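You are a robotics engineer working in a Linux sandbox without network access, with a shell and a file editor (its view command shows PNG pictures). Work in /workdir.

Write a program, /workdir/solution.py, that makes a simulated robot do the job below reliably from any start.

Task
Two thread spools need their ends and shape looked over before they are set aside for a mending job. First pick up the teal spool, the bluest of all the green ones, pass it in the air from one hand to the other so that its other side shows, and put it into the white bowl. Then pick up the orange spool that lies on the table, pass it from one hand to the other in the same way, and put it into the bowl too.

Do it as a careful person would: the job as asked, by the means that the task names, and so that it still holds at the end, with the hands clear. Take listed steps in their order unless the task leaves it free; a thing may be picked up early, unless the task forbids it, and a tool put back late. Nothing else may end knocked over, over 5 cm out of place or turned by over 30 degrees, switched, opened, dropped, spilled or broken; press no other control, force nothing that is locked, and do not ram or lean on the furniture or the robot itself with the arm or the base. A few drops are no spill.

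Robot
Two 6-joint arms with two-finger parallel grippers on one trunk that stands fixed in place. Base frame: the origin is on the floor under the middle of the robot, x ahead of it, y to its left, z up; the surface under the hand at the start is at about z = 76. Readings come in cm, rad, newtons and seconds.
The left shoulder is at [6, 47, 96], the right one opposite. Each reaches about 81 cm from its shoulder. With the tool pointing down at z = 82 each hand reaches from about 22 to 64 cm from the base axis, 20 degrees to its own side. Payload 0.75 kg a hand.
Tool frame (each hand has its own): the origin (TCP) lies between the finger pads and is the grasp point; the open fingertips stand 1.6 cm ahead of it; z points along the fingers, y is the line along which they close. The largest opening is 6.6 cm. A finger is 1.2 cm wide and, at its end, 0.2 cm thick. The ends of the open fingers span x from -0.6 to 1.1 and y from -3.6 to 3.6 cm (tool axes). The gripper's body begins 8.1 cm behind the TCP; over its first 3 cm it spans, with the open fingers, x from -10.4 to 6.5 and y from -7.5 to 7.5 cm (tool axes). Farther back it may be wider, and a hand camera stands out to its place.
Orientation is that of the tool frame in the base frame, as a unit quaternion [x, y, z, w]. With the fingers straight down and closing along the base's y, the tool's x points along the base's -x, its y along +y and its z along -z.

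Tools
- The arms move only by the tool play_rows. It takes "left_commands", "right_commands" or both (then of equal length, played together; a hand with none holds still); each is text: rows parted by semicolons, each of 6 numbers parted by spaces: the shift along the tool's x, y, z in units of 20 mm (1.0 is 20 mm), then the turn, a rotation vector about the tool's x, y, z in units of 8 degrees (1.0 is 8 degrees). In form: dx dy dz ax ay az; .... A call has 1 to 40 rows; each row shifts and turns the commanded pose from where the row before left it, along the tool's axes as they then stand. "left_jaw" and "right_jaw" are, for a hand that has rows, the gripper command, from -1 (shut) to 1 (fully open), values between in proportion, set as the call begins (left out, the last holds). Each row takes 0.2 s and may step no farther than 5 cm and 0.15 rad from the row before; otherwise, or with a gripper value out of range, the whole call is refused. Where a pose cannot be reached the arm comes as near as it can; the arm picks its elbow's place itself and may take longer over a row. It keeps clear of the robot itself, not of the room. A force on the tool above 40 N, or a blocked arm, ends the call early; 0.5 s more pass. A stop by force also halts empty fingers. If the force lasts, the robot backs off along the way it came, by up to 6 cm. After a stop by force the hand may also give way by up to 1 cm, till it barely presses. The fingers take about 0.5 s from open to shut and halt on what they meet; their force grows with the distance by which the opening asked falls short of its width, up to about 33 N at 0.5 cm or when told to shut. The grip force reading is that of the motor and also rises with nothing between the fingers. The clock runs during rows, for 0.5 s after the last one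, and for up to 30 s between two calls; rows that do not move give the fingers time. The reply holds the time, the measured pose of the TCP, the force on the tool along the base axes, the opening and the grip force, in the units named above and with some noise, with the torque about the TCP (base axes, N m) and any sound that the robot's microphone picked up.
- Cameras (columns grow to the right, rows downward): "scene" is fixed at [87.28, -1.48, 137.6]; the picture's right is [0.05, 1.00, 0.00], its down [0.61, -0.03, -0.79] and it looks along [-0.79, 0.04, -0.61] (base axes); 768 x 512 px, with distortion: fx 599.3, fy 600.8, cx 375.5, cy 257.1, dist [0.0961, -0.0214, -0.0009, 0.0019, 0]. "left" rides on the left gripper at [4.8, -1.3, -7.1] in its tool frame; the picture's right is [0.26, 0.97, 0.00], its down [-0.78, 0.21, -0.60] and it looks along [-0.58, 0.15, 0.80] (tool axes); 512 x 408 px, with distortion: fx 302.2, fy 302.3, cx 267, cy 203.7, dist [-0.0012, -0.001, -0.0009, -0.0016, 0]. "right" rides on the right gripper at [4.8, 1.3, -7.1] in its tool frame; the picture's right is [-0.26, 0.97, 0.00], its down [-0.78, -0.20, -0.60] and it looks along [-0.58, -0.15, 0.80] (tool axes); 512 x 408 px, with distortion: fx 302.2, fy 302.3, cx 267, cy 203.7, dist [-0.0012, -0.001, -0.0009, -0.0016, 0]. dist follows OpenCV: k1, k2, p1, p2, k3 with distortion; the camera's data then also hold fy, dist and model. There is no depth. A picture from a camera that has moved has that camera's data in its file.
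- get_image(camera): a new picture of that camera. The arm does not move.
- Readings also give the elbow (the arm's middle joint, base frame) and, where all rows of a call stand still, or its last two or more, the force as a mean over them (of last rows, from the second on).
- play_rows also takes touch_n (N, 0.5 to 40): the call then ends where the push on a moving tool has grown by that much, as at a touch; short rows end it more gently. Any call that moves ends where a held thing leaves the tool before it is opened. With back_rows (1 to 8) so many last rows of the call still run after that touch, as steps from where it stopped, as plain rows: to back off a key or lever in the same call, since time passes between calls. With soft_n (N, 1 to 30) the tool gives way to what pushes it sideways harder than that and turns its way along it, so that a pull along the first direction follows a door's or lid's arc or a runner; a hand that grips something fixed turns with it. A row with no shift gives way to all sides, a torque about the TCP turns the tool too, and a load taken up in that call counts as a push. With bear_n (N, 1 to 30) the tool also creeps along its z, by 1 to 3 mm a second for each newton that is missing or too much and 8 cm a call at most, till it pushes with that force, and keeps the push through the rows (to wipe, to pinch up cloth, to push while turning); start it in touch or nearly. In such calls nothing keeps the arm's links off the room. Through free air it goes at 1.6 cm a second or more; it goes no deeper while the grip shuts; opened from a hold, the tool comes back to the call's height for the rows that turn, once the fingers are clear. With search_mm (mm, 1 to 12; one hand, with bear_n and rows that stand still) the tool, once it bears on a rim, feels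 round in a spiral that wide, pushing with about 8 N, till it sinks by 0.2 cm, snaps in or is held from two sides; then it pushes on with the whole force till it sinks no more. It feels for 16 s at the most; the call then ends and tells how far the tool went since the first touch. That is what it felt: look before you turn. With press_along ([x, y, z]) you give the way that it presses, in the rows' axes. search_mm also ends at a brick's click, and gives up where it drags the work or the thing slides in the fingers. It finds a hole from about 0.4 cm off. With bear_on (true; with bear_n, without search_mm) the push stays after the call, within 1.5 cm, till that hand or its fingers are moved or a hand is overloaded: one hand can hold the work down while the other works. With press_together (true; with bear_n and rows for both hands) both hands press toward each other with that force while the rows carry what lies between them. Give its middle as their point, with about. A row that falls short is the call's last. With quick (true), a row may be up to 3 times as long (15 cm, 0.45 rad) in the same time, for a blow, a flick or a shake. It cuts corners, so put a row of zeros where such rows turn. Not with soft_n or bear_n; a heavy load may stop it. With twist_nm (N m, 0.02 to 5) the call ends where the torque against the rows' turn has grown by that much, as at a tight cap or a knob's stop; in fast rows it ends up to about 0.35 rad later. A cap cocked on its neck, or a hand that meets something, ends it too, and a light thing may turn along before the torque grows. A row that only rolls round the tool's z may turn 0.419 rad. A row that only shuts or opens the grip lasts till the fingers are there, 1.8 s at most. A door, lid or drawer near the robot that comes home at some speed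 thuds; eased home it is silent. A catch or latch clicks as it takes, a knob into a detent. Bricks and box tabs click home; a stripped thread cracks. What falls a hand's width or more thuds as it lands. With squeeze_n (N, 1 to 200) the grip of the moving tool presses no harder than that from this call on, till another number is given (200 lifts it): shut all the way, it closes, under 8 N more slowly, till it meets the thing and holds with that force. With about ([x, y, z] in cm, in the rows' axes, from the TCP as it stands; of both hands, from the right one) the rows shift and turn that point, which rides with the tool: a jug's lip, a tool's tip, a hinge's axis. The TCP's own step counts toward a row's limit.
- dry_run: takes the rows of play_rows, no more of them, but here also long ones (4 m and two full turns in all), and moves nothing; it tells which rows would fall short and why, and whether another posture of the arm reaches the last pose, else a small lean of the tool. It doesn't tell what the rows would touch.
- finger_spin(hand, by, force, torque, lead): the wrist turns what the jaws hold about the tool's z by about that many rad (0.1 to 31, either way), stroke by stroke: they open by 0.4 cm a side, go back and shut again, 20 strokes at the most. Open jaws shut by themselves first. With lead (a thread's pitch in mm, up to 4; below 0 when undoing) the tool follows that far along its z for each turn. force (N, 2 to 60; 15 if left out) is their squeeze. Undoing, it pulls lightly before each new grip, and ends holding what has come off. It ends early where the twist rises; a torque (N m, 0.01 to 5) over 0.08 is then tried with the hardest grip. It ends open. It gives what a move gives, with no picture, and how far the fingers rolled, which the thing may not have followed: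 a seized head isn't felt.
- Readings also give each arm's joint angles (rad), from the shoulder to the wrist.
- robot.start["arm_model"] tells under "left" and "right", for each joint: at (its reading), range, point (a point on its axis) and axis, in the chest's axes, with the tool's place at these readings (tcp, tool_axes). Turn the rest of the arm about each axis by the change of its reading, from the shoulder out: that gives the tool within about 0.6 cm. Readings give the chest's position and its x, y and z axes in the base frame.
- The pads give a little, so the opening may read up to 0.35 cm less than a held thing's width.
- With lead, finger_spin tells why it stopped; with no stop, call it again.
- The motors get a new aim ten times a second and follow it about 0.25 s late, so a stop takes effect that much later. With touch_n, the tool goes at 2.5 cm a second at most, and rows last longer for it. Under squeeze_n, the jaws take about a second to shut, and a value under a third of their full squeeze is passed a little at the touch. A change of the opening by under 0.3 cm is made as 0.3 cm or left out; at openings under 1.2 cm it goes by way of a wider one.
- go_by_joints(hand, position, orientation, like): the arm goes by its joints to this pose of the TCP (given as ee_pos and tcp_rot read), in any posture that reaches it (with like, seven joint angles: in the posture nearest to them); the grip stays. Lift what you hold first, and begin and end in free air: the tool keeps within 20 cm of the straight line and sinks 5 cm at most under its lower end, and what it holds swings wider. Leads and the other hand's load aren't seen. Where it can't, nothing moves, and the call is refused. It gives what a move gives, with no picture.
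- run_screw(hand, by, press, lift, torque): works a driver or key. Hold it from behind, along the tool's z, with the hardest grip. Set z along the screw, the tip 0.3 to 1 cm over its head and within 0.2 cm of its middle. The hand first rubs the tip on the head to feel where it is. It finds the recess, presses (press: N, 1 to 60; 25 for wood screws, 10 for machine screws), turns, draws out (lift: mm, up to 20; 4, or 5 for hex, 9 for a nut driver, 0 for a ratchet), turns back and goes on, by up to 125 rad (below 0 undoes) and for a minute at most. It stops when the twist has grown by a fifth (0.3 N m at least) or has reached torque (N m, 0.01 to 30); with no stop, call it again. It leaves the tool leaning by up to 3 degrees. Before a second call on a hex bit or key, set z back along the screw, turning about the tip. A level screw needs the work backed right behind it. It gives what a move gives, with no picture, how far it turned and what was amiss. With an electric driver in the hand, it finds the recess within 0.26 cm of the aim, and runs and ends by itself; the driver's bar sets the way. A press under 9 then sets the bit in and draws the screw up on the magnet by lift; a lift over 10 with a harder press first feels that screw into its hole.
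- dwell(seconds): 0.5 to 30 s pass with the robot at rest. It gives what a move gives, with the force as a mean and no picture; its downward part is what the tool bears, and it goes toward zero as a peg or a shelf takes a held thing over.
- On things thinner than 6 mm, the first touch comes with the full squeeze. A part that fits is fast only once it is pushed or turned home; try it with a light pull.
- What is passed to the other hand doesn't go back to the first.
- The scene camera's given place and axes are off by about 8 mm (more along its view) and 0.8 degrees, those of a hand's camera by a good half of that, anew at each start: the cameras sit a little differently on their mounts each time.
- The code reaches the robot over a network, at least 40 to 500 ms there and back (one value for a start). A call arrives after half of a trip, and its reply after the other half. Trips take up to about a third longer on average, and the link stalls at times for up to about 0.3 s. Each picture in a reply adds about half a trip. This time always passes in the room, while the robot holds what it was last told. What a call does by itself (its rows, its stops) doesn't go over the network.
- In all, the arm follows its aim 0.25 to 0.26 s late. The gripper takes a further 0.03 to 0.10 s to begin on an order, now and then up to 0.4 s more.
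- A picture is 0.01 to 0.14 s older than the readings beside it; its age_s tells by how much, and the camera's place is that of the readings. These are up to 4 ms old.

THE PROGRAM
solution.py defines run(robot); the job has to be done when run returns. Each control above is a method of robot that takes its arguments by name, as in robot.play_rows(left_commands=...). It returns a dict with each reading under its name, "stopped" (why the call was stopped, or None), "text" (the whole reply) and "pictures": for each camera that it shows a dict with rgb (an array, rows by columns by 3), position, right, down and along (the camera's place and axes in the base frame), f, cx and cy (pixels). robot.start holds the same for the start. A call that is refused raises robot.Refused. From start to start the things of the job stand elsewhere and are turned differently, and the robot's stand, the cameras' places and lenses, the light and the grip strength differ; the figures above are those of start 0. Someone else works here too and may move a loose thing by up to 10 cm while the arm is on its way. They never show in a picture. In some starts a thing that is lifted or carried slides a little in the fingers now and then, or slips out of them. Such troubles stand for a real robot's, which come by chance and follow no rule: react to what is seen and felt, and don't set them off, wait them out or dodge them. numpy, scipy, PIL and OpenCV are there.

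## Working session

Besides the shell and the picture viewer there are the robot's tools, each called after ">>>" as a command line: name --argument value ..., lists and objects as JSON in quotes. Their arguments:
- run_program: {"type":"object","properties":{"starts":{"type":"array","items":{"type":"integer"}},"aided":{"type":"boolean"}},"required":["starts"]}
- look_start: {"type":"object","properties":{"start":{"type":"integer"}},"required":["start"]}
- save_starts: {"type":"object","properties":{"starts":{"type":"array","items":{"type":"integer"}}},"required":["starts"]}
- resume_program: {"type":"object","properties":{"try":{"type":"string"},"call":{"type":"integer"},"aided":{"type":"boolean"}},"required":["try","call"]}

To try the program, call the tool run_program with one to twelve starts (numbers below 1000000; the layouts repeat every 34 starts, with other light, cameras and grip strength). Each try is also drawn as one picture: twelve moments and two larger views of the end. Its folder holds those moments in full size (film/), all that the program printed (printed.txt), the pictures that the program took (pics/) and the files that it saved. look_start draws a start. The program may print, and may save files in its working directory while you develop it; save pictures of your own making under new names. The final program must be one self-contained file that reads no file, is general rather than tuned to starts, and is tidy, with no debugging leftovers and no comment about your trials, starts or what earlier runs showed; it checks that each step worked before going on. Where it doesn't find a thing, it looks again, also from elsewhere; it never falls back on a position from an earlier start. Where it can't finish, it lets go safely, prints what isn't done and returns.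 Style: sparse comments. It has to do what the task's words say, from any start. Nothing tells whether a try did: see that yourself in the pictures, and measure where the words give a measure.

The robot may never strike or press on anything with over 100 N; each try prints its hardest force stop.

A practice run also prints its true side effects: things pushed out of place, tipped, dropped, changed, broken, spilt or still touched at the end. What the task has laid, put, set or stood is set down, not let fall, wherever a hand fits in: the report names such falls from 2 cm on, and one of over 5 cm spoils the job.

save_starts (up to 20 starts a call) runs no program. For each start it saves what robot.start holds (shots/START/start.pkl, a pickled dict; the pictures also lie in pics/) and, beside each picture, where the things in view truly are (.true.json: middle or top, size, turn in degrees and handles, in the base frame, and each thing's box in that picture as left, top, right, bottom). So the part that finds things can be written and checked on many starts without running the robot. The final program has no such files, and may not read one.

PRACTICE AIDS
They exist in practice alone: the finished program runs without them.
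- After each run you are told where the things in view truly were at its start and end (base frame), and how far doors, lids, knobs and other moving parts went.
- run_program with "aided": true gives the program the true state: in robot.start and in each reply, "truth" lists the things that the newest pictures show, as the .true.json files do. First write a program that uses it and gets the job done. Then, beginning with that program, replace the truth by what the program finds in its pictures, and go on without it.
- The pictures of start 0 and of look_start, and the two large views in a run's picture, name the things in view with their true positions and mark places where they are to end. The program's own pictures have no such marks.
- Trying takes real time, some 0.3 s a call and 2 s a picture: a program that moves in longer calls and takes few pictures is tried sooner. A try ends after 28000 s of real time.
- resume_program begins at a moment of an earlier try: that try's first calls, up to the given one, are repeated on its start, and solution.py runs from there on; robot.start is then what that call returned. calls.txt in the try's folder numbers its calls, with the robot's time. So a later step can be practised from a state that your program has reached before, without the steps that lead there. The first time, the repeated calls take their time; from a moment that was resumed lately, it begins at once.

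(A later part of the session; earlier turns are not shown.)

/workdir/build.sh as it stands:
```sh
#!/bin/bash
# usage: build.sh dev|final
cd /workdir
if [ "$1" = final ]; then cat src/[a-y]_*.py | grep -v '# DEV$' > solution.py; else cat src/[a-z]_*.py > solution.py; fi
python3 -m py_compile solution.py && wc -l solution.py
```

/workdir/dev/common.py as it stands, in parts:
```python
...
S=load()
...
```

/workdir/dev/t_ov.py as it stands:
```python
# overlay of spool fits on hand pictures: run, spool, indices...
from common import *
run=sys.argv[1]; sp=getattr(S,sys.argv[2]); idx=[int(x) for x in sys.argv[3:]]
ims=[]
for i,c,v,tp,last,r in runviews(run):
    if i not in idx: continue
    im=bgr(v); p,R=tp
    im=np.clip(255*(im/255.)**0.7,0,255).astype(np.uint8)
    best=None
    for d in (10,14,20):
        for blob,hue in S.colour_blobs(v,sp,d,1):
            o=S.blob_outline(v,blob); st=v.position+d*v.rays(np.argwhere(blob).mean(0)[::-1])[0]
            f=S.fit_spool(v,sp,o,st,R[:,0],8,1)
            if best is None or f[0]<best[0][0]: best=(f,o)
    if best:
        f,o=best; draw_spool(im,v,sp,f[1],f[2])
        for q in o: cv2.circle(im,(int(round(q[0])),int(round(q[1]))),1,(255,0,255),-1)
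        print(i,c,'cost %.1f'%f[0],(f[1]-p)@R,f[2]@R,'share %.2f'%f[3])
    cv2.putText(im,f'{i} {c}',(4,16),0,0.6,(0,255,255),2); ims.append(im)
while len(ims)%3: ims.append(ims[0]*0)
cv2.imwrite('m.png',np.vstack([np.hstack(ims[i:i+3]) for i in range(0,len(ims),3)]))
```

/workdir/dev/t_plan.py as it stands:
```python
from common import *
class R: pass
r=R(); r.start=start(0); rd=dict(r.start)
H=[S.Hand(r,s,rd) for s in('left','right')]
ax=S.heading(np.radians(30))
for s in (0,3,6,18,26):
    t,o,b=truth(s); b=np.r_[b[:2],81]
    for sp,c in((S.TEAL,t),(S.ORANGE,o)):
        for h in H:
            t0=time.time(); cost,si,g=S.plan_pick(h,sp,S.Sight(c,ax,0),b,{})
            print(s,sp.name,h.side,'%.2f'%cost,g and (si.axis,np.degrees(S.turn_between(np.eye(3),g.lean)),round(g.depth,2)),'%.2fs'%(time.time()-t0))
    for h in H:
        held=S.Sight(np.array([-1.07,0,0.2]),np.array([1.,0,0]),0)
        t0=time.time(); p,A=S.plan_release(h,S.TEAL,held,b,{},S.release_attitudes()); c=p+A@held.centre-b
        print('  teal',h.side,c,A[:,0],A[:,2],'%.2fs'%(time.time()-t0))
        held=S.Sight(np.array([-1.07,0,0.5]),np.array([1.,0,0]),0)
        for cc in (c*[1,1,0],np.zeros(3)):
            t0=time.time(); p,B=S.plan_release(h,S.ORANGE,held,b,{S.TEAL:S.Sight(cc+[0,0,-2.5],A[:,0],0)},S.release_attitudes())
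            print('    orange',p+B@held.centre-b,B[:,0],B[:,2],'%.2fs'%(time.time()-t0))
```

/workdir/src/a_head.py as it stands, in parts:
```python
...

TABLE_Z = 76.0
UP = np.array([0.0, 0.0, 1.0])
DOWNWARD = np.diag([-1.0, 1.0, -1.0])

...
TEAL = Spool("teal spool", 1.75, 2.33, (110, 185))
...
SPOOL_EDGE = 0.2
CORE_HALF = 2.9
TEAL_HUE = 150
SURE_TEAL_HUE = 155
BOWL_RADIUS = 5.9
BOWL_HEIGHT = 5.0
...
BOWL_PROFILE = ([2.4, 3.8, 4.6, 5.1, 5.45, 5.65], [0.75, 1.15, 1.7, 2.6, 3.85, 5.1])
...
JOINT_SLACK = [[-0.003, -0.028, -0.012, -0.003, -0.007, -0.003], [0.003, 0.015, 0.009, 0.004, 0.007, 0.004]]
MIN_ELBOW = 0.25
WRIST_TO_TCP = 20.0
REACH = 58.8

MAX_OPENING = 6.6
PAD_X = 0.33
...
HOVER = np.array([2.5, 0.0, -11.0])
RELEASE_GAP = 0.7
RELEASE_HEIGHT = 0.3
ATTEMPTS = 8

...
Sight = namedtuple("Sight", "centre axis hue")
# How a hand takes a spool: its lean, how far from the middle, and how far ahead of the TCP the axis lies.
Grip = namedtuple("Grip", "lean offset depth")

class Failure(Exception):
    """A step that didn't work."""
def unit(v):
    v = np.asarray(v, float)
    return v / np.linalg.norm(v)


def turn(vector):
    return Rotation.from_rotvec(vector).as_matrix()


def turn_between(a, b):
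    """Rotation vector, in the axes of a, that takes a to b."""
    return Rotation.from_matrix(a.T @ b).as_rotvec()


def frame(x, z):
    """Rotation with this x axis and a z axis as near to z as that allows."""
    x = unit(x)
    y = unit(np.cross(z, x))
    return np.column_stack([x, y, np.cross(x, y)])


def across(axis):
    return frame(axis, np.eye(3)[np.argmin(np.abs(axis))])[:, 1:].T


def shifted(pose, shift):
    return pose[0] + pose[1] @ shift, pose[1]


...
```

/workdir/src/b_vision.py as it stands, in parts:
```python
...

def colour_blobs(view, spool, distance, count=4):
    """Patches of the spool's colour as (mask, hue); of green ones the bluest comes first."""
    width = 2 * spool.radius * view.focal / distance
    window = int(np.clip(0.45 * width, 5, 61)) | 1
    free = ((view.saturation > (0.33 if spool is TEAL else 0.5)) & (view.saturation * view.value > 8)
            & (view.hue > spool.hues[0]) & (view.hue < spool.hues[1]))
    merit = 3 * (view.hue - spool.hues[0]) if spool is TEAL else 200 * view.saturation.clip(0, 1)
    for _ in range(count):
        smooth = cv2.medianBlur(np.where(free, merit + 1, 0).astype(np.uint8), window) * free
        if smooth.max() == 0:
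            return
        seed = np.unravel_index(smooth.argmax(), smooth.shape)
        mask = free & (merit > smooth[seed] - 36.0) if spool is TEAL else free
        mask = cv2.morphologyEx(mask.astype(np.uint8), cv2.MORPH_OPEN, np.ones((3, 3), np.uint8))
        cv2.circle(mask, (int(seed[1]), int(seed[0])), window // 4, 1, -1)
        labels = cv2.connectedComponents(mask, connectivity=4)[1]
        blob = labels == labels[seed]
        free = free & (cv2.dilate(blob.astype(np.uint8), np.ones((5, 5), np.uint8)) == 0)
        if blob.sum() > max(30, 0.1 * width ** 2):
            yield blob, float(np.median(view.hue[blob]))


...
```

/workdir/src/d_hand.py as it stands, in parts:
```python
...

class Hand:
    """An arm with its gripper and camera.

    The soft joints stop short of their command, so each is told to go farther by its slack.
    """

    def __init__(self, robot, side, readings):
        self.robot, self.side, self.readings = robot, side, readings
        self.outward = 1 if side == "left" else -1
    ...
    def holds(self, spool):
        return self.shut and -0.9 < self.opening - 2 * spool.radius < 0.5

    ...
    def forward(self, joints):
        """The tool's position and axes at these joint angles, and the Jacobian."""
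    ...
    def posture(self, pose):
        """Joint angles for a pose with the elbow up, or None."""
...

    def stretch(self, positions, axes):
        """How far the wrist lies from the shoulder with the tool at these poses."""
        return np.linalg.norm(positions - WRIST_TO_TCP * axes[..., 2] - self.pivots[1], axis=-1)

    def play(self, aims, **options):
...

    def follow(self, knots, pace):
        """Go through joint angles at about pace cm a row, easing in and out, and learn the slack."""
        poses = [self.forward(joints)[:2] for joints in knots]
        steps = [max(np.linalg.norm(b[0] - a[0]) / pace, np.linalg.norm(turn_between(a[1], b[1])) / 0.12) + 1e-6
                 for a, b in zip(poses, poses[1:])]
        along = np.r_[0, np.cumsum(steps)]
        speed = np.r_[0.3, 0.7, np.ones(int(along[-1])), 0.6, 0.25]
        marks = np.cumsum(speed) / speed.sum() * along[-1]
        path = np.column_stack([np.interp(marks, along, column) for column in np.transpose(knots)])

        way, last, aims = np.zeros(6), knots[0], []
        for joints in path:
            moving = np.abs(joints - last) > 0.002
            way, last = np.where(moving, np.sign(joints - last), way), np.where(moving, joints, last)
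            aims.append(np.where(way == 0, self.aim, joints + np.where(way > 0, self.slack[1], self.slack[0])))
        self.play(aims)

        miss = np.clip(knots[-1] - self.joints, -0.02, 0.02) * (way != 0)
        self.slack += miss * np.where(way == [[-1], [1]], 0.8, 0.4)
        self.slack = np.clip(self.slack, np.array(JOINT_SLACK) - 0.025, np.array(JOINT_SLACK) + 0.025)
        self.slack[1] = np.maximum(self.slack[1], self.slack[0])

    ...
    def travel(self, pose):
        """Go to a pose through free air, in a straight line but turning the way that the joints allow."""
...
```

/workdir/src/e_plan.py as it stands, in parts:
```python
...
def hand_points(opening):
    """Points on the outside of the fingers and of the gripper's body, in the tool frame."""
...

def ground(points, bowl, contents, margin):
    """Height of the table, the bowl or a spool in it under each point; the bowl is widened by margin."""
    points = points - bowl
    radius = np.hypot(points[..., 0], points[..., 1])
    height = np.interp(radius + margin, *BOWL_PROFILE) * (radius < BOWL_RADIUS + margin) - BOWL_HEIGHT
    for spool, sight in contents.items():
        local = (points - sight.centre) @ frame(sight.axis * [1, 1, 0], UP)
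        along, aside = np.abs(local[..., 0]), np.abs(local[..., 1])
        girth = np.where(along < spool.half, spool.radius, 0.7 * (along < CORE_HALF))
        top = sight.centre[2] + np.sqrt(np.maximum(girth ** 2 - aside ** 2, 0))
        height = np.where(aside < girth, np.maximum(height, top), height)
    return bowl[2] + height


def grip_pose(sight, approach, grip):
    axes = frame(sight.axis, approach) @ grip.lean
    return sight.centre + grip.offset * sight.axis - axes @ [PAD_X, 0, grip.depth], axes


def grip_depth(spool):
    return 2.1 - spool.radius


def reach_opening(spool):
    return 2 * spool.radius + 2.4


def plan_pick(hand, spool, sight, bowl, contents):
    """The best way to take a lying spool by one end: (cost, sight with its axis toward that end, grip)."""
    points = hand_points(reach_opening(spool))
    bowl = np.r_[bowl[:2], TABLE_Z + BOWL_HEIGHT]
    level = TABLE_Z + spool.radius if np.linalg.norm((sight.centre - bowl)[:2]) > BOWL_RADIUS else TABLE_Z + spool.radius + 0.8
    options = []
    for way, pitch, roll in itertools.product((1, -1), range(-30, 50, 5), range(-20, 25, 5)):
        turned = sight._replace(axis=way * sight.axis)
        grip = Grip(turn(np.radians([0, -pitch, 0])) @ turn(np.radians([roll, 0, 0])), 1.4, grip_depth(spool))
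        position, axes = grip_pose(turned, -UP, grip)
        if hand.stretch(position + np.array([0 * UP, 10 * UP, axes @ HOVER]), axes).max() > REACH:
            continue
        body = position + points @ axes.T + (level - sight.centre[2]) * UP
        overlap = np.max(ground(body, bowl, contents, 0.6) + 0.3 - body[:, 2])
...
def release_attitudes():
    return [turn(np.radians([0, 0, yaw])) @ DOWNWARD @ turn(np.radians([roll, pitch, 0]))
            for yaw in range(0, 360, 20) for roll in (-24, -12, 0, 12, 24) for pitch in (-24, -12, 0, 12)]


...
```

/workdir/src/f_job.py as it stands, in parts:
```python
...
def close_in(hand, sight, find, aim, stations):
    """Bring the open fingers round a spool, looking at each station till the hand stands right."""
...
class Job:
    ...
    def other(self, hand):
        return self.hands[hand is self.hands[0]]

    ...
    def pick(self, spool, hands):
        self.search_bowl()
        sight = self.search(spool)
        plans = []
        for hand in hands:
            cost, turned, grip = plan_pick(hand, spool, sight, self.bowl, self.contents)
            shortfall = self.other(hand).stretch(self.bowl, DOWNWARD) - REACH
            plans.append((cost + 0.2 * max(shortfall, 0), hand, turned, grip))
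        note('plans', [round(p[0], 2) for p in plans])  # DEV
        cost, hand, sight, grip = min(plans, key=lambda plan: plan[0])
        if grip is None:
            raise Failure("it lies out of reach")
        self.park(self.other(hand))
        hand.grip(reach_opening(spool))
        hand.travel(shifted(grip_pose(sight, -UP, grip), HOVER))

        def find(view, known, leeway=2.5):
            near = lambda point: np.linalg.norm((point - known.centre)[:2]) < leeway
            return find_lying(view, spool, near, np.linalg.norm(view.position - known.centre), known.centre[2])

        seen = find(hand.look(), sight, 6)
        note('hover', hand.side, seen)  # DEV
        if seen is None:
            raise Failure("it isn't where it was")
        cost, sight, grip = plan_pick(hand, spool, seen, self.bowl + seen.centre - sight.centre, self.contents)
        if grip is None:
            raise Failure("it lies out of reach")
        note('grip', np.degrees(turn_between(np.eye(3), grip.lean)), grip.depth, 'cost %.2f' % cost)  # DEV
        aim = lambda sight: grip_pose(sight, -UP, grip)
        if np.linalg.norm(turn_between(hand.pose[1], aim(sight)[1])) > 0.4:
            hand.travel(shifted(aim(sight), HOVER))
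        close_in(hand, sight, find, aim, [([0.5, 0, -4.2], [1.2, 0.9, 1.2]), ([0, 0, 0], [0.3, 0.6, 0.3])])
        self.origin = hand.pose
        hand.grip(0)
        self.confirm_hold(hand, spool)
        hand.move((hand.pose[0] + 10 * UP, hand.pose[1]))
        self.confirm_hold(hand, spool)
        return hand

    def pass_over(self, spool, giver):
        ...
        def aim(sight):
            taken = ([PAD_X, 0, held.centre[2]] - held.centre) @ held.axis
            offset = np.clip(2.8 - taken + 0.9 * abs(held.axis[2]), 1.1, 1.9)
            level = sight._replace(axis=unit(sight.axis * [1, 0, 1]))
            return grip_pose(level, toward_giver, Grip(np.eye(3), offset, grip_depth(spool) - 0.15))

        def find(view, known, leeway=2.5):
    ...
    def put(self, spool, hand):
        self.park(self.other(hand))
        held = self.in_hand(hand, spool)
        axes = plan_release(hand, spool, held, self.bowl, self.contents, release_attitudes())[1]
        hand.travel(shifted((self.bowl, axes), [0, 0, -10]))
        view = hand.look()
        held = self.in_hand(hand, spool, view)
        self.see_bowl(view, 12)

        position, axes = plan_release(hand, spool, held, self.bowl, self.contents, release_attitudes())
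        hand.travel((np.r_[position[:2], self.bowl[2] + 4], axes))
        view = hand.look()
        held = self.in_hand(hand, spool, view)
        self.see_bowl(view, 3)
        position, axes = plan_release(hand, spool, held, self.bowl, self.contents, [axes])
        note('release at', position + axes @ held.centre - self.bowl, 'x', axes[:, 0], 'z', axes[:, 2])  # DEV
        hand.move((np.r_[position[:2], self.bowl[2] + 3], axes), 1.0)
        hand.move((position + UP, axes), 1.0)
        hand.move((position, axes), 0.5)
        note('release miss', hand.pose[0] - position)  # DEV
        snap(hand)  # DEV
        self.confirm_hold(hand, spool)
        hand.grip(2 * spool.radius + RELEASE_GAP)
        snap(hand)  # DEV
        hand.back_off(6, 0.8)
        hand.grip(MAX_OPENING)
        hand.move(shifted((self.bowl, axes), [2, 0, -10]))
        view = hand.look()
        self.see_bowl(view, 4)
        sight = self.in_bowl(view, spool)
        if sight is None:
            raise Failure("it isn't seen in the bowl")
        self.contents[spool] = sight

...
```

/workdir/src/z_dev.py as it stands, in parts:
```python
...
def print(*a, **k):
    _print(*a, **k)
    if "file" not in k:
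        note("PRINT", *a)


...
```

```bash
cd /workdir/dev; cat > t_second.py <<'E'
from common import *
def best(teal,depth,gap,margin,inpitch=0,offset=1.4,pitches=range(-45,31,15),rolls=(-24,-12,0,12,24)):
    sp=S.ORANGE; ax=S.turn(np.radians([0,inpitch,0]))@[1,0,0]; c=np.array([S.PAD_X,0,depth])-offset*ax
    rings=np.linspace(0,2*np.pi,12,endpoint=False); ring=np.column_stack([np.cos(rings),np.sin(rings)])@S.across(ax)
    pts=np.vstack([S.hand_points(2*sp.radius+gap)-c]+[sp.radius*ring+a*ax for a in np.linspace(-1,1,5)*(sp.half-.1)]+[0.6*ring[::3]+e*2.9*ax for e in(-1,1)])
    t=np.arange(-3.9,4,0.3); spots=np.array([(x,y,0) for x in t for y in t if np.hypot(x,y)<4 and y>-0.5]); out=[]
    for yaw in range(0,360,15):
      for roll in rolls:
        for pitch in pitches:
            A=S.turn(np.radians([0,0,yaw]))@S.DOWNWARD@S.turn(np.radians([roll,pitch,0])); b=pts@A.T
            z=np.max(S.ground(spots[:,None]+b,np.zeros(3),{S.TEAL:S.Sight(np.r_[teal,-2.5],np.array([1.,0,0]),0)},margin)-b[:,2],axis=1)
            k=z.argmin(); out.append((round(z[k],2),yaw,roll,pitch,spots[k,:2].round(1).tolist()))
    out.sort(); return out
from multiprocessing import Pool
def job(a):
    o=best(*a); return a,o[0],[x for x in o if x[2]==0 and x[3]==0][0]
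if __name__=='__main__':
    J=[(t,d,g,m) for t in ((0,0),(0,-0.7),(0,-1.4),(1.2,0),(1.2,-0.7),(2,0),(2,-0.7)) for d,g,m in((0.5,0.7,0.4),(0.8,0.5,0.25))]
    for r in Pool().imap(job,J): print(*r)
E
nproc; time python3 t_second.py
```

```text
2
((0, 0), 0.5, 0.7, 0.4) (np.float64(-0.42), 45, 12, 30, [-0.0, 2.4]) (np.float64(0.26), 225, 0, 0, [-2.1, 1.5])
((0, 0), 0.8, 0.5, 0.25) (np.float64(-0.66), 15, 0, 30, [-0.3, 3.0]) (np.float64(-0.17), 210, 0, 0, [-2.1, 2.1])
((0, -0.7), 0.5, 0.7, 0.4) (np.float64(-0.71), 195, 12, 30, [-1.2, 2.4]) (np.float64(-0.1), 210, 0, 0, [-2.1, 1.8])
((0, -0.7), 0.8, 0.5, 0.25) (np.float64(-1.14), 0, 0, 30, [-0.0, 2.7]) (np.float64(-0.5), 0, 0, 0, [0.6, 2.7])
((0, -1.4), 0.5, 0.7, 0.4) (np.float64(-1.27), 195, 12, 30, [-0.9, 2.4]) (np.float64(-0.63), 210, 0, 0, [-2.1, 1.5])
((0, -1.4), 0.8, 0.5, 0.25) (np.float64(-1.7), 0, 0, 15, [0.3, 2.4]) (np.float64(-1.2), 0, 0, 0, [0.6, 2.4])
((1.2, 0), 0.5, 0.7, 0.4) (np.float64(-0.59), 240, 0, 30, [-2.4, 0.9]) (np.float64(-0.16), 0, 0, 0, [-0.3, 2.1])
((1.2, 0), 0.8, 0.5, 0.25) (np.float64(-0.98), 255, 24, 30, [-2.4, 1.8]) (np.float64(-0.5), 90, 0, 0, [-2.4, -0.3])
((1.2, -0.7), 0.5, 0.7, 0.4) (np.float64(-0.95), 240, 12, 30, [-2.1, 1.2]) (np.float64(-0.35), 0, 0, 0, [-0.3, 1.8])
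((1.2, -0.7), 0.8, 0.5, 0.25) (np.float64(-1.39), 0, -12, 30, [-0.9, 2.4]) (np.float64(-0.72), 0, 0, 0, [-0.3, 2.1])
((2, 0), 0.5, 0.7, 0.4) (np.float64(-1.09), 75, -12, 30, [-2.1, -0.0]) (np.float64(-0.3), 30, 0, 0, [-0.6, 2.1])
((2, 0), 0.8, 0.5, 0.25) (np.float64(-1.57), 75, 0, 30, [-2.4, 0.3]) (np.float64(-1.0), 45, 0, 0, [-1.5, 1.8])
((2, -0.7), 0.5, 0.7, 0.4) (np.float64(-1.43), 225, 0, 30, [-0.9, 1.8]) (np.float64(-0.9), 270, 0, 0, [-1.8, -0.0])
((2, -0.7), 0.8, 0.5, 0.25) (np.float64(-1.87), 45, 0, 30, [-2.1, 0.9]) (np.float64(-1.2), 30, 0, 0, [-1.2, 1.5])
real	0m13.313s
user	0m18.202s
sys	0m7.846s
```

```bash
cd /workdir; ls runs/006_start0 runs/006_start0/film; python3 -c "
import cv2
im=cv2.imread('runs/006_start0/film.png'); print(im.shape); cv2.imwrite('dev/m.png',cv2.resize(im[820:930,160:500],None,fx=4,fy=4,interpolation=cv2.INTER_CUBIC))"
```

```text
runs/006_start0:
calls.txt
film
film.png
log.pkl
notes.txt
pics
printed.txt
solution.py

runs/006_start0/film:
00_0s.png
01_13s.png
02_20s.png
03_46s.png
04_72s.png
05_85s.png
06_105s.png
07_139s.png
08_162s.png
09_169s.png
10_176s.png
11_187s.png
(1000, 1280, 3)
```

View /workdir/dev/m.png

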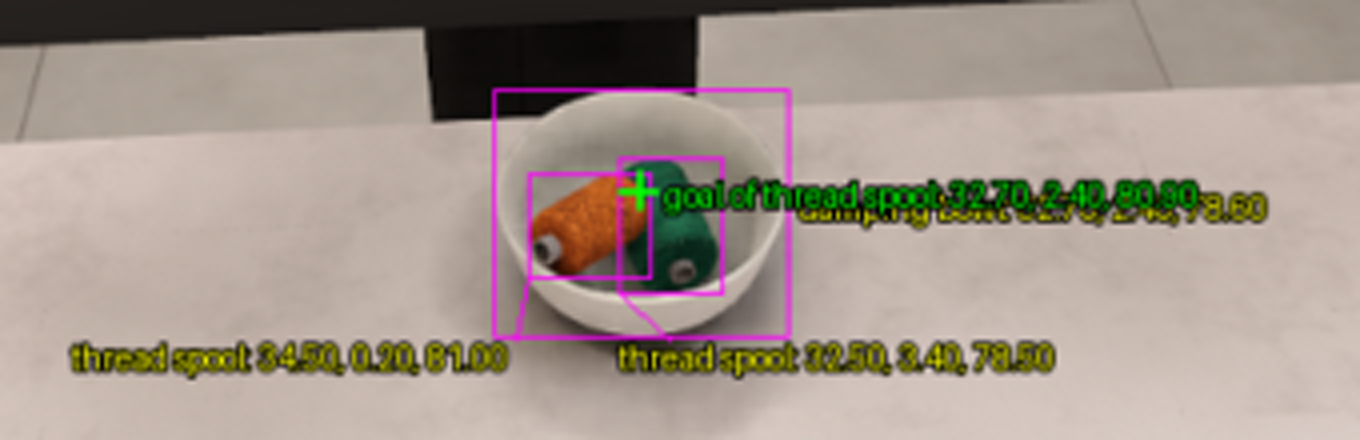

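```bash
cd /workdir; python3 - <<'E'
def sub(f,a,b,n=1):
    s=open(f).read(); assert s.count(a)>=1,(f,a); open(f,'w').write(s.replace(a,b))
B='src/b_vision.py'
sub(B,"""    free = ((view.saturation > (0.33 if spool is TEAL else 0.5)) & (view.saturation * view.value > 8)
""","""    chroma = view.saturation * view.value
    free = ((view.saturation > (0.33 if spool is TEAL else 0.5)) & (chroma > 8)
""")
sub(B,"""        mask = cv2.morphologyEx(mask.astype(np.uint8), cv2.MORPH_OPEN, np.ones((3, 3), np.uint8))
        cv2.circle(mask, (int(seed[1]), int(seed[0])), window // 4, 1, -1)
        labels = cv2.connectedComponents(mask, connectivity=4)[1]
        blob = labels == labels[seed]
        free = free & (cv2.dilate(blob.astype(np.uint8), np.ones((5, 5), np.uint8)) == 0)
        if blob.sum() > max(30, 0.1 * width ** 2):
            yield blob, float(np.median(view.hue[blob]))
""","""        blob = largest_patch(mask, seed)
        free = free & (cv2.dilate(blob.astype(np.uint8), np.ones((window, window), np.uint8)) == 0)
        # Leave out the glow that the thread throws on what is near it.
        blob = largest_patch(blob & (chroma > 0.33 * np.median(chroma[blob]))
                             & (view.saturation > 0.72 * np.median(view.saturation[blob])))
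        if blob.sum() > max(30, 0.1 * width ** 2):
            yield blob, float(np.median(view.hue[blob]))
""".replace("blob = largest_patch(mask, seed)","""mask = cv2.morphologyEx(mask.astype(np.uint8), cv2.MORPH_OPEN, np.ones((3, 3), np.uint8))
        cv2.circle(mask, (int(seed[1]), int(seed[0])), window // 4, 1, -1)
        labels = cv2.connectedComponents(mask, connectivity=4)[1]
        blob = labels == labels[seed]""").replace("np.ones((window, window), np.uint8)","np.ones((5, 5), np.uint8)"))
sub(B,"def colour_blobs(","""def largest_patch(mask):
    mask = cv2.morphologyEx(mask.astype(np.uint8), cv2.MORPH_OPEN, np.ones((3, 3), np.uint8))
    labels = cv2.connectedComponents(mask, connectivity=4)[1]
    return labels == 1 + np.bincount(labels.ravel(), minlength=2)[1:].argmax()


def colour_blobs(""")
E
cd dev; python3 t_ov.py 006_start0 ORANGE 58 62 65 70 74 76 81 86 92; cp m.png s.png;  python3 t_ov.py 006_start0 TEAL 14 18 21 26 28 34 39 43 53; python3 -c "
import cv2,numpy as np
cv2.imwrite('m.png',cv2.resize(np.hstack([cv2.imread('s.png'),cv2.imread('m.png')]),None,fx=.62,fy=.62,interpolation=cv2.INTER_AREA))"
```

```text
58 left cost 1.0 [-3.6   0.66 12.53] [ 0.98 -0.09 -0.17] share 0.96
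62 left cost 1.4 [-1.25  0.31  0.66] [ 1.   -0.01 -0.01] share 0.96
65 left cost 2.1 [-1.36  0.11  0.6 ] [ 1.   -0.02  0.01] share 0.92
70 left cost 5.4 [-1.26  0.06  0.5 ] [ 1.   -0.04 -0.05] share 0.88
74 right cost 4.6 [-1.58 -0.3   5.24] [ 0.97 -0.02  0.25] share 0.96
76 right cost 4.3 [-0.65 -0.27  0.6 ] [ 0.99 -0.01  0.14] share 0.92
81 right cost 5.0 [-0.64  0.    0.55] [ 0.96 -0.02  0.29] share 0.83
86 right cost 3.6 [-0.68  0.    0.59] [ 0.97 -0.02  0.26] share 0.83
92 right cost 4.3 [-0.66  0.    0.57] [ 0.97 -0.02  0.24] share 0.79
14 right cost 1.4 [-4.19  0.26 11.49] [ 0.99 -0.07 -0.08] share 0.92
18 right cost 1.3 [-0.85  0.07  1.12] [ 1.    0.   -0.06] share 0.96
21 right cost 2.4 [-0.89  0.01  1.09] [ 1.   -0.   -0.07] share 0.88
26 right cost 2.7 [-0.92 -0.    1.92] [ 0.93  0.01 -0.37] share 0.92
28 left cost 0.7 [-2.81  0.18  4.78] [ 0.95  0.03 -0.31] share 1.00
34 left cost 1.4 [-1.52 -0.15  0.08] [ 0.96 -0.   -0.29] share 1.00
39 left cost 2.2 [-1.63 -0.01  0.09] [ 0.96  0.01 -0.28] share 1.00
43 left cost 2.5 [-1.67 -0.    0.13] [ 0.96  0.01 -0.29] share 0.96
53 left cost 0.8 [-1.61  0.53 12.41] [ 1.    0.02 -0.08] share 0.96
```

View /workdir/dev/m.png

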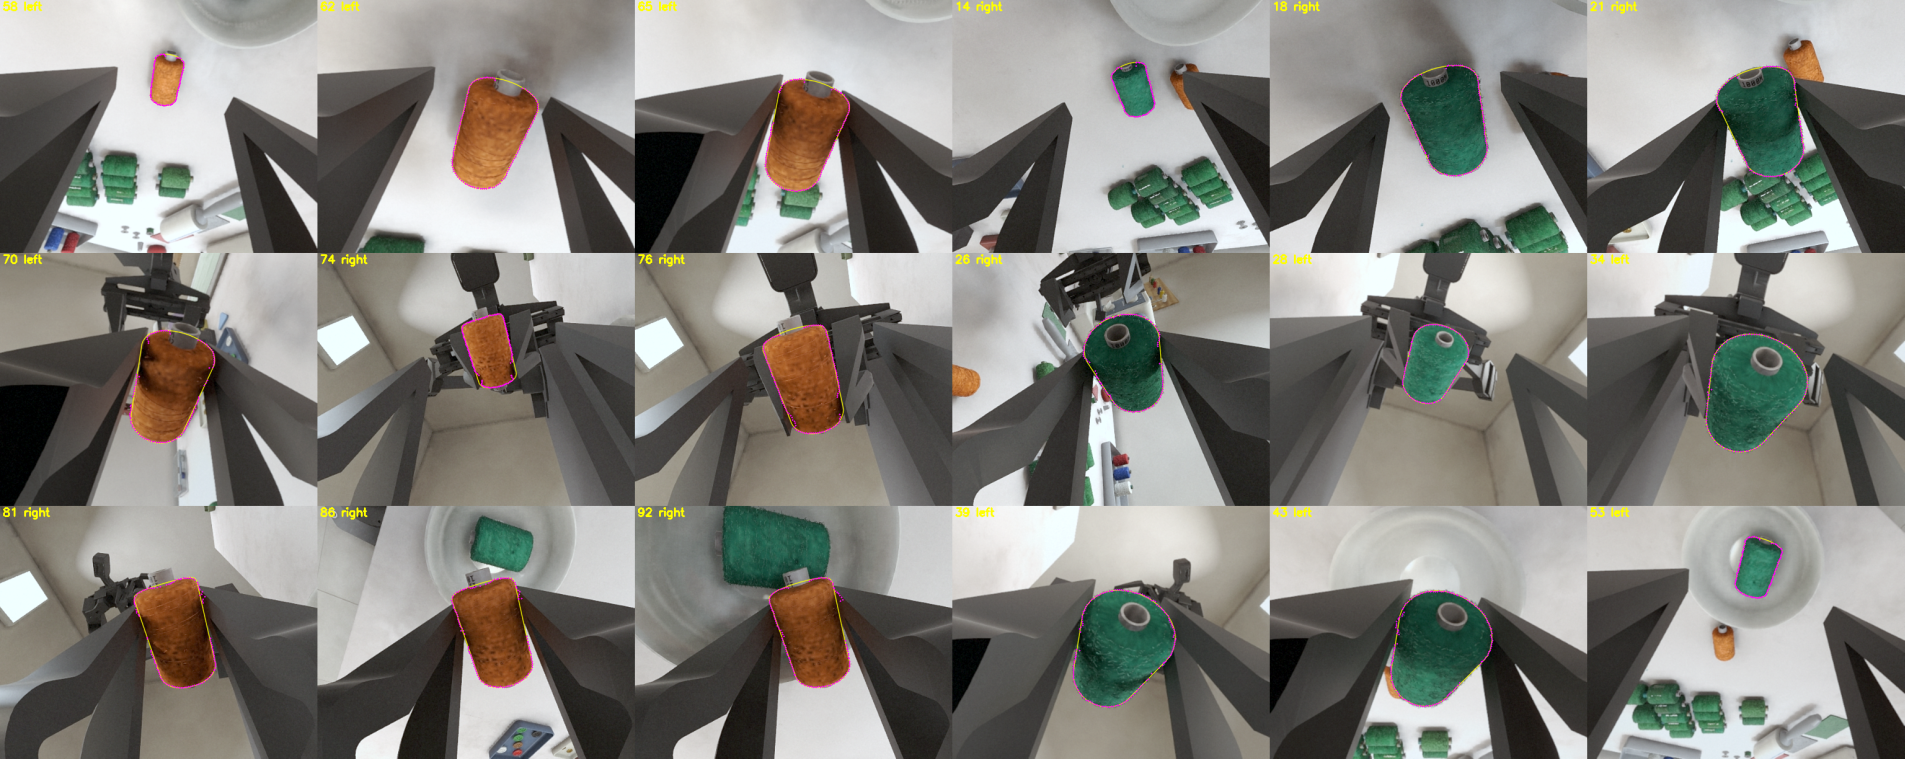

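```bash
cd /workdir; cat > dev/ed.py <<'E'
def sub(f,a,b):
    f='/workdir/src/'+f; s=open(f).read(); assert s.count(a)==1,(f,s.count(a),a); open(f,'w').write(s.replace(a,b))
def between(f,a,b,new):
    f='/workdir/src/'+f; s=open(f).read(); i=s.index(a); j=s.index(b,i) if b else len(s); open(f,'w').write(s[:i]+new+s[j:])
E
cd dev; python3 - <<'E'
from ed import *
sub('a_head.py',"MIN_ELBOW = 0.25\n","MIN_ELBOW = 0.3\nSTRETCHED_ELBOW = 1.1\n")
sub('a_head.py',"REACH = 58.8\n","EASY_REACH, REACH = 54.0, 58.6\n")
sub('a_head.py',"RELEASE_GAP = 0.7\nRELEASE_HEIGHT = 0.3\n","RELEASE_GAP = 0.5\nRELEASE_HEIGHT = 0.2\n")
sub('a_head.py',"TABLE_Z = 76.0\n","TABLE_Z = 76.0\nBASE_PLATE_X, BASE_PLATE_Z = 22.0, 85.0\n")
sub('d_hand.py',"class Hand:",'''def legs(knots):
    """Split a joint path so that a stretched arm first rises and then sinks.

    Were its shoulder and elbow to turn against each other, their friction would read as a push and stop it.
    """
    stretched = np.flatnonzero(knots[:, 2] < STRETCHED_ELBOW)
    if not len(stretched):
        return [knots]
    first, last = max(stretched[0] - 1, 0), min(stretched[-1] + 1, len(knots) - 1)
    change = (knots[last] - knots[first])[1:3]
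    if change.min() > 0.003 or change.max() < -0.003:
        return [knots]
    lift = np.abs(change) / 2 + 0.003
    top = (knots[first] + knots[last]) / 2 + [0, -lift[0], -lift[1], 0, lift.sum(), 0]
    return [np.vstack([knots[:first + 1], top]), np.vstack([top, knots[last:]])]


class Hand:''')
between('d_hand.py',"    def follow(self","        way, last, aims",'''    def eased(self, knots, pace):
        """Joint angles row by row, about pace cm apart and closer at both ends."""
        poses = [self.forward(joints)[:2] for joints in knots]
        steps = [max(np.linalg.norm(b[0] - a[0]) / pace, np.linalg.norm(turn_between(a[1], b[1])) / 0.12) + 1e-6
                 for a, b in zip(poses, poses[1:])]
        along = np.r_[0, np.cumsum(steps)]
        speed = np.r_[0.3, 0.7, np.ones(int(along[-1])), 0.6, 0.25]
        marks = np.cumsum(speed) / speed.sum() * along[-1]
        return np.column_stack([np.interp(marks, along, column) for column in knots.T])

    def follow(self, knots, pace):
        """Go through joint angles, and learn the slack from where the joints come to rest."""
        path = np.vstack([self.eased(leg, pace) for leg in legs(np.array(knots))])
''')
sub('d_hand.py','''    def stretch(self, positions, axes):
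        """How far the wrist lies from the shoulder with the tool at these poses."""
        return np.linalg.norm(positions - WRIST_TO_TCP * axes[..., 2] - self.pivots[1], axis=-1)
''','''    def strain(self, positions, axes):
        """A cost for how far the arm has to stretch to reach these poses."""
        stretch = np.linalg.norm(positions - WRIST_TO_TCP * axes[:, 2] - self.pivots[1], axis=-1)
        return 0.04 * np.maximum(stretch - EASY_REACH, 0) ** 2 + 10 * np.maximum(stretch - REACH, 0)
''')
between('e_plan.py',"def ground(",None,'''def ground(points, bowl, contents, margin):
    """Height of what lies under each point; the bowl is widened by margin."""
    near_robot = points[..., 0] < BASE_PLATE_X
    points = points - bowl
    radius = np.hypot(points[..., 0], points[..., 1])
    height = np.interp(radius + margin, *BOWL_PROFILE) * (radius < BOWL_RADIUS + margin) - BOWL_HEIGHT
    for spool, sight in contents.items():
        local = (points - sight.centre) @ frame(sight.axis * [1, 1, 0], UP)
        # A spool rolls aside at a light touch, so it counts as a little thinner than it is.
        along, aside = np.abs(local[..., 0]), np.abs(local[..., 1]) + SPOOL_GIVE
        girth = np.where(along < spool.half, spool.radius, 0.7 * (along < CORE_HALF))
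        top = sight.centre[2] + np.sqrt(np.maximum(girth ** 2 - aside ** 2, 0))
        height = np.where(aside < girth, np.maximum(height, top), height)
    return np.where(near_robot, BASE_PLATE_Z, bowl[2] + height)


def lean(roll, pitch):
    """Turn of the tool in degrees; a positive pitch leans the hand over the end that it holds."""
    return turn(np.radians([0, -pitch, 0])) @ turn(np.radians([roll, 0, 0]))


def grip_pose(sight, approach, grip):
    axes = frame(sight.axis, approach) @ grip.lean
    return sight.centre + grip.offset * sight.axis - axes @ [PAD_X, 0, grip.depth], axes


def plan_pick(hand, spool, sight, bowl, contents):
    """The best way to take a lying spool by one end: (cost, sight with its axis toward that end, grip)."""
    bowl = np.r_[bowl[:2], TABLE_Z + BOWL_HEIGHT]
    level = TABLE_Z + spool.radius + BOWL_PROFILE[1][0] * (np.linalg.norm((sight.centre - bowl)[:2]) < BOWL_RADIUS)
    options = []
    for way, pitch, roll, room in itertools.product((1, -1), range(-30, 50, 5), range(-20, 25, 5), (2.4, 1.2)):
        turned = sight._replace(axis=way * sight.axis)
        grip = Grip(lean(roll, pitch), 1.4, 1.9 - spool.radius, 2 * spool.radius + room)
        position, axes = grip_pose(turned, -UP, grip)
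        strain = hand.strain(position + np.array([0 * UP, LIFT * UP, axes @ HOVER]), axes).max()
        if strain > 3:
            continue
        body = position + hand_points(grip.opening) @ axes.T + (level - sight.centre[2]) * UP
        overlap = np.max(ground(body, bowl, contents, 0.5) + 0.15 - body[:, 2])
        rise = np.clip(overlap, 0, 0.5)
        cost = (strain + max(pitch, -2 * pitch) / 25 + abs(roll) / 15 + 2 * rise + 3 * np.clip(overlap - rise, 0, 3)
                + 0.5 * (room < 2) + 0.2 * np.linalg.norm(turn_between(hand.pose[1], axes)))
        options.append((cost, turned, grip._replace(depth=grip.depth + rise)))
    for cost, turned, grip in sorted(options, key=lambda option: option[0]):
        if hand.posture(grip_pose(turned, -UP, grip)) is not None:
            return cost, turned, grip
    return np.inf, None, None


def plan_release(hand, spool, held, bowl, contents, axes=None):
    """The tool's pose that brings the held spool lowest in the bowl with the fingers free to open."""
    angles = np.linspace(0, 2 * np.pi, 12, endpoint=False)
    ring = np.column_stack([np.cos(angles), np.sin(angles)]) @ across(held.axis)
    points = np.vstack([hand_points(2 * spool.radius + RELEASE_GAP) - held.centre]
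                       + [spool.radius * ring + along * held.axis
                          for along in np.linspace(-1, 1, 5) * (spool.half - SPOOL_EDGE / 2)]
                       + [0.6 * ring[::3] + end * CORE_HALF * held.axis for end in (-1, 1)])
    if axes is None:
        step, attitudes = 0.4, [turn(np.radians([0, 0, yaw])) @ DOWNWARD @ lean(roll, pitch) for yaw, roll, pitch in
                                itertools.product(range(0, 360, 15), range(-24, 25, 8), range(-20, 31, 10))]
    else:
        step, attitudes = 0.15, [axes]
    ticks = np.arange(-3.6, 3.7, step)
    spots = bowl + np.array([(x, y, 0) for x in ticks for y in ticks if np.hypot(x, y) < 3.7])
    options = []
    for axes in attitudes:
        aside = unit(np.cross(UP, axes @ held.axis))
        if contents:
            # Side by side, a second spool can't come to rest on top of the first.
            askew = max(abs(aside @ sight.axis) for sight in contents.values())
            placing = 6 * askew ** 2 + 0.15 * np.abs((spots - bowl) @ np.cross(aside, UP))
        else:
            askew = 0
            wanted = bowl + 1.1 * aside * np.sign(aside[1] * hand.outward)
            placing = 0.6 * np.linalg.norm(spots - wanted, axis=1) + 0.5 * (1 - abs(aside[1]))
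        if askew > 0.5 and len(attitudes) > 1:
            continue
        body = points @ axes.T
        heights = np.max(ground(spots[:, None] + body, bowl, contents, 0.3) - body[:, 2], axis=1)
        positions = np.column_stack([spots[:, :2], heights + RELEASE_HEIGHT]) - axes @ held.centre
        cost = (heights + placing + 0.8 * np.arccos(np.clip(-axes[2, 2], -1, 1)) + 0.2 * axes[0, 0]
                + np.maximum(hand.strain(positions + 6 * UP, axes), hand.strain(bowl - OVERLOOK * axes[:, 2], axes)))
        options.append((cost.min(), (positions[cost.argmin()], axes)))
    for cost, pose in sorted(options, key=lambda option: option[0])[:40]:
        if hand.posture(pose) is not None:
            return pose
    raise Failure(f"the {hand.side} hand can't reach into the bowl")


''')
sub('a_head.py','"lean offset depth")','"lean offset depth opening")')
sub('a_head.py',"RELEASE_GAP = 0.5","LIFT = 9.0\nOVERLOOK = 9.0\nRELEASE_GAP = 0.5")
sub('a_head.py',"CORE_HALF = 2.9\n","SPOOL_GIVE = 0.7\nCORE_HALF = 2.9\n")
J='f_job.py'
sub(J,"""            shortfall = self.other(hand).stretch(self.bowl, DOWNWARD) - REACH
            plans.append((cost + 0.2 * max(shortfall, 0), hand, turned, grip))
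""","""            across_to_bowl = self.bowl[1] * hand.outward
            plans.append((cost + 0.12 * max(across_to_bowl, 0), hand, turned, grip))
""")
sub(J,"        hand.grip(reach_opening(spool))\n        hand.travel(","        hand.grip(MAX_OPENING)\n        hand.travel(")
sub(J,"        close_in(hand, sight, find, aim, [([0.5, 0, -4.2], [1.2, 0.9, 1.2]), ([0, 0, 0], [0.3, 0.6, 0.3])])","        hand.grip(grip.opening)\n        close_in(hand, sight, find, aim, [([0.5, 0, -4.2], [1.2, 0.7, 1.2]), ([0, 0, 0], [0.3, 0.6, 0.3])])")
sub(J,"hand.pose[0] + 10 * UP","hand.pose[0] + LIFT * UP")
sub(J,"""            level = sight._replace(axis=unit(sight.axis * [1, 0, 1]))
            return grip_pose(level, toward_giver, Grip(np.eye(3), offset, grip_depth(spool) - 0.15))
""","""            return grip_pose(sight, toward_giver, Grip(lean(0, 10), offset, 0.3, MAX_OPENING))
""")
sub(J,"2.8 - taken + 0.9 * abs(held.axis[2]), 1.1, 1.9","2.7 - taken + 0.9 * abs(held.axis[2]), 1.1, 1.8")
sub(J,"""self.contents, release_attitudes())[1]
        hand.travel(shifted((self.bowl, axes), [0, 0, -10]))""","""self.contents)[1]
        hand.travel(shifted((self.bowl, axes), [0, 0, -OVERLOOK]))""")
sub(J,"self.contents, release_attitudes())\n","self.contents)\n")
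sub(J,"self.contents, [axes])","self.contents, axes)")
sub(J,"[2, 0, -10]","[1, 0, -OVERLOOK]")
sub(J,"hand.grip(reach_opening(spool))","hand.grip(2 * spool.radius + 1)")
E
cd ..; ./build.sh dev; cd dev; sed -i 's/,S.release_attitudes()//; s/-1.07,0,0.2\]),np.array(\[1.,0,0\])/-1.05,0,0.54]),np.array([.985,0,-.174])/; s/-1.07,0,0.5\]),np.array(\[1.,0,0\])/-1.05,0,0.54]),np.array([.985,0,-.174])/; s/np.zeros(3)):/c*[.5,.5,0]):/; s/-2.5\],A\[:,0\]/-2.5],S.unit((A@held.axis)*[1,1,0])/' t_plan.py; python3 t_plan.py
```

```text
1019 solution.py
0 teal spool left inf None 0.04s
0 teal spool right 0.12 (array([-0.87, -0.5 , -0.  ]), array([0., 0., 0.]), np.float64(0.15)) 0.07s
0 orange spool left 0.58 (array([-0.87, -0.5 , -0.  ]), array([0., 0., 0.]), np.float64(0.45)) 0.07s
0 orange spool right 1.51 (array([-0.87, -0.5 , -0.  ]), array([  0., -25.,   0.]), np.float64(0.45)) 0.05s
  teal left [ 0.   1.2 -2.1] [-0.98  0.   -0.17] [ 0.17  0.14 -0.98] 1.10s
    orange [ 0.4  -2.4  -1.52] [-0.98  0.    0.17] [-0.17 -0.14 -0.98] 0.55s
    orange [ 0.8  -2.4  -1.25] [-0.91 -0.24  0.34] [-0.29 -0.22 -0.93] 0.54s
  teal right [ 0.8  -0.8  -2.14] [-0.7  -0.7  -0.17] [ 0.22  0.02 -0.98] 1.08s
    orange [-1.6   1.6  -1.45] [0.7  0.7  0.17] [ 0.02  0.22 -0.98] 0.54s
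    orange [-2.   1.6 -1.1] [0.66 0.66 0.34] [ 0.14  0.34 -0.93] 0.54s
3 teal spool left 3.92 (array([-0.87, -0.5 , -0.  ]), array([20.,  0.,  0.]), np.float64(0.65)) 0.04s
3 teal spool right 0.55 (array([-0.87, -0.5 , -0.  ]), array([  0., -10.,   0.]), np.float64(0.15)) 0.06s
3 orange spool left 0.11 (array([-0.87, -0.5 , -0.  ]), array([0., 0., 0.]), np.float64(0.45)) 0.07s
3 orange spool right 3.25 (array([-0.87, -0.5 , -0.  ]), array([ -9.69, -34.91,  -3.05]), np.float64(0.81)) 0.04s
  teal left [ 0.   1.2 -2.1] [-0.98  0.   -0.17] [ 0.17  0.14 -0.98] 1.06s
    orange [ 0.4  -2.4  -1.52] [-0.98  0.    0.17] [-0.17 -0.14 -0.98] 0.53s
    orange [ 0.4  -2.4  -0.88] [-0.98  0.    0.17] [-0.17  0.   -0.98] 0.52s
  teal right [-0.4  -0.8  -1.45] [-0.85  0.49  0.17] [-0.01  0.32 -0.95] 1.06s
    orange [-0.8   2.   -0.85] [-0.85  0.49  0.17] [ 0.07  0.43 -0.9 ] 0.52s
    orange [ 0.8   2.4  -0.47] [-0.81  0.47  0.34] [-0.07  0.51 -0.86] 0.53s
6 teal spool left inf None 0.04s
6 teal spool right 0.15 (array([-0.87, -0.5 , -0.  ]), array([0., 0., 0.]), np.float64(0.15)) 0.06s
6 orange spool left 3.69 (array([-0.87, -0.5 , -0.  ]), array([20.,  0.,  0.]), np.float64(0.95)) 0.04s
6 orange spool right 1.29 (array([-0.87, -0.5 , -0.  ]), array([  0., -25.,   0.]), np.float64(0.45)) 0.05s
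  teal left [ 0.   1.2 -2.1] [-0.98  0.   -0.17] [ 0.17  0.14 -0.98] 1.08s
    orange [ 0.4  -2.4  -1.52] [-0.98  0.    0.17] [-0.17 -0.14 -0.98] 0.53s
    orange [ 0.4  -2.4  -0.88] [-0.98  0.    0.17] [-0.17  0.   -0.98] 0.53s
  teal right [ 0.8  -0.4  -1.56] [-0.47 -0.81 -0.34] [ 0.29  0.22 -0.93] 1.09s
    orange [-2.4  -0.   -1.31] [0.24 0.91 0.34] [ 0.09  0.33 -0.94] 0.56s
    orange [-2.4  -0.   -0.92] [0.24 0.91 0.34] [ 0.09  0.33 -0.94] 0.57s
18 teal spool left inf None 0.04s
18 teal spool right 0.10 (array([-0.87, -0.5 , -0.  ]), array([0., 0., 0.]), np.float64(0.15)) 0.07s
18 orange spool left 3.87 (array([-0.87, -0.5 , -0.  ]), array([20.,  0.,  0.]), np.float64(0.95)) 0.04s
18 orange spool right 0.42 (array([-0.87, -0.5 , -0.  ]), array([ 0., -5.,  0.]), np.float64(0.45)) 0.06s
  teal left [ 0.8   0.4  -2.19] [-0.49  0.85 -0.17] [ 0.21 -0.08 -0.98] 1.06s
    orange [-2.4  -0.4  -1.45] [ 0.24 -0.91  0.34] [-0.05 -0.36 -0.93] 0.54s
    orange [-2.   -1.2  -0.72] [ 0.47 -0.81  0.34] [ 0.17 -0.3  -0.94] 0.54s
  teal right [ 0.  -1.2 -2.1] [-0.98  0.   -0.17] [ 0.17 -0.14 -0.98] 1.05s
    orange [ 0.4   2.4  -1.52] [-0.98  0.    0.17] [-0.17  0.14 -0.98] 0.51s
    orange [ 0.4   2.4  -0.88] [-0.98  0.    0.17] [-0.17  0.   -0.98] 0.51s
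26 teal spool left inf None 0.06s
26 teal spool right 0.96 (array([-0.87, -0.5 , -0.  ]), array([  0., -20.,   0.]), np.float64(0.15)) 0.06s
26 orange spool left 0.59 (array([-0.87, -0.5 , -0.  ]), array([0., 0., 0.]), np.float64(0.45)) 0.06s
26 orange spool right 5.96 (array([-0.87, -0.5 , -0.  ]), array([-19.37, -34.64,  -6.11]), np.float64(0.95)) 0.04s
  teal left [ 0.   1.2 -2.1] [-0.98  0.   -0.17] [ 0.17  0.14 -0.98] 1.04s
    orange [ 0.4  -2.4  -1.52] [-0.98  0.    0.17] [-0.17 -0.14 -0.98] 0.51s
    orange [ 0.4  -2.4  -0.88] [-0.98  0.    0.17] [-0.17  0.   -0.98] 0.51s
  teal right [ 0.8   0.   -1.78] [-0.24 -0.91 -0.34] [ 0.22  0.29 -0.93] 1.06s
    orange [-2.4  0.  -1.3] [0.24 0.91 0.34] [ 0.09  0.33 -0.94] 0.53s
    orange [-2.4   0.4  -0.78] [0.24 0.91 0.34] [ 0.09  0.33 -0.94] 0.54s
```

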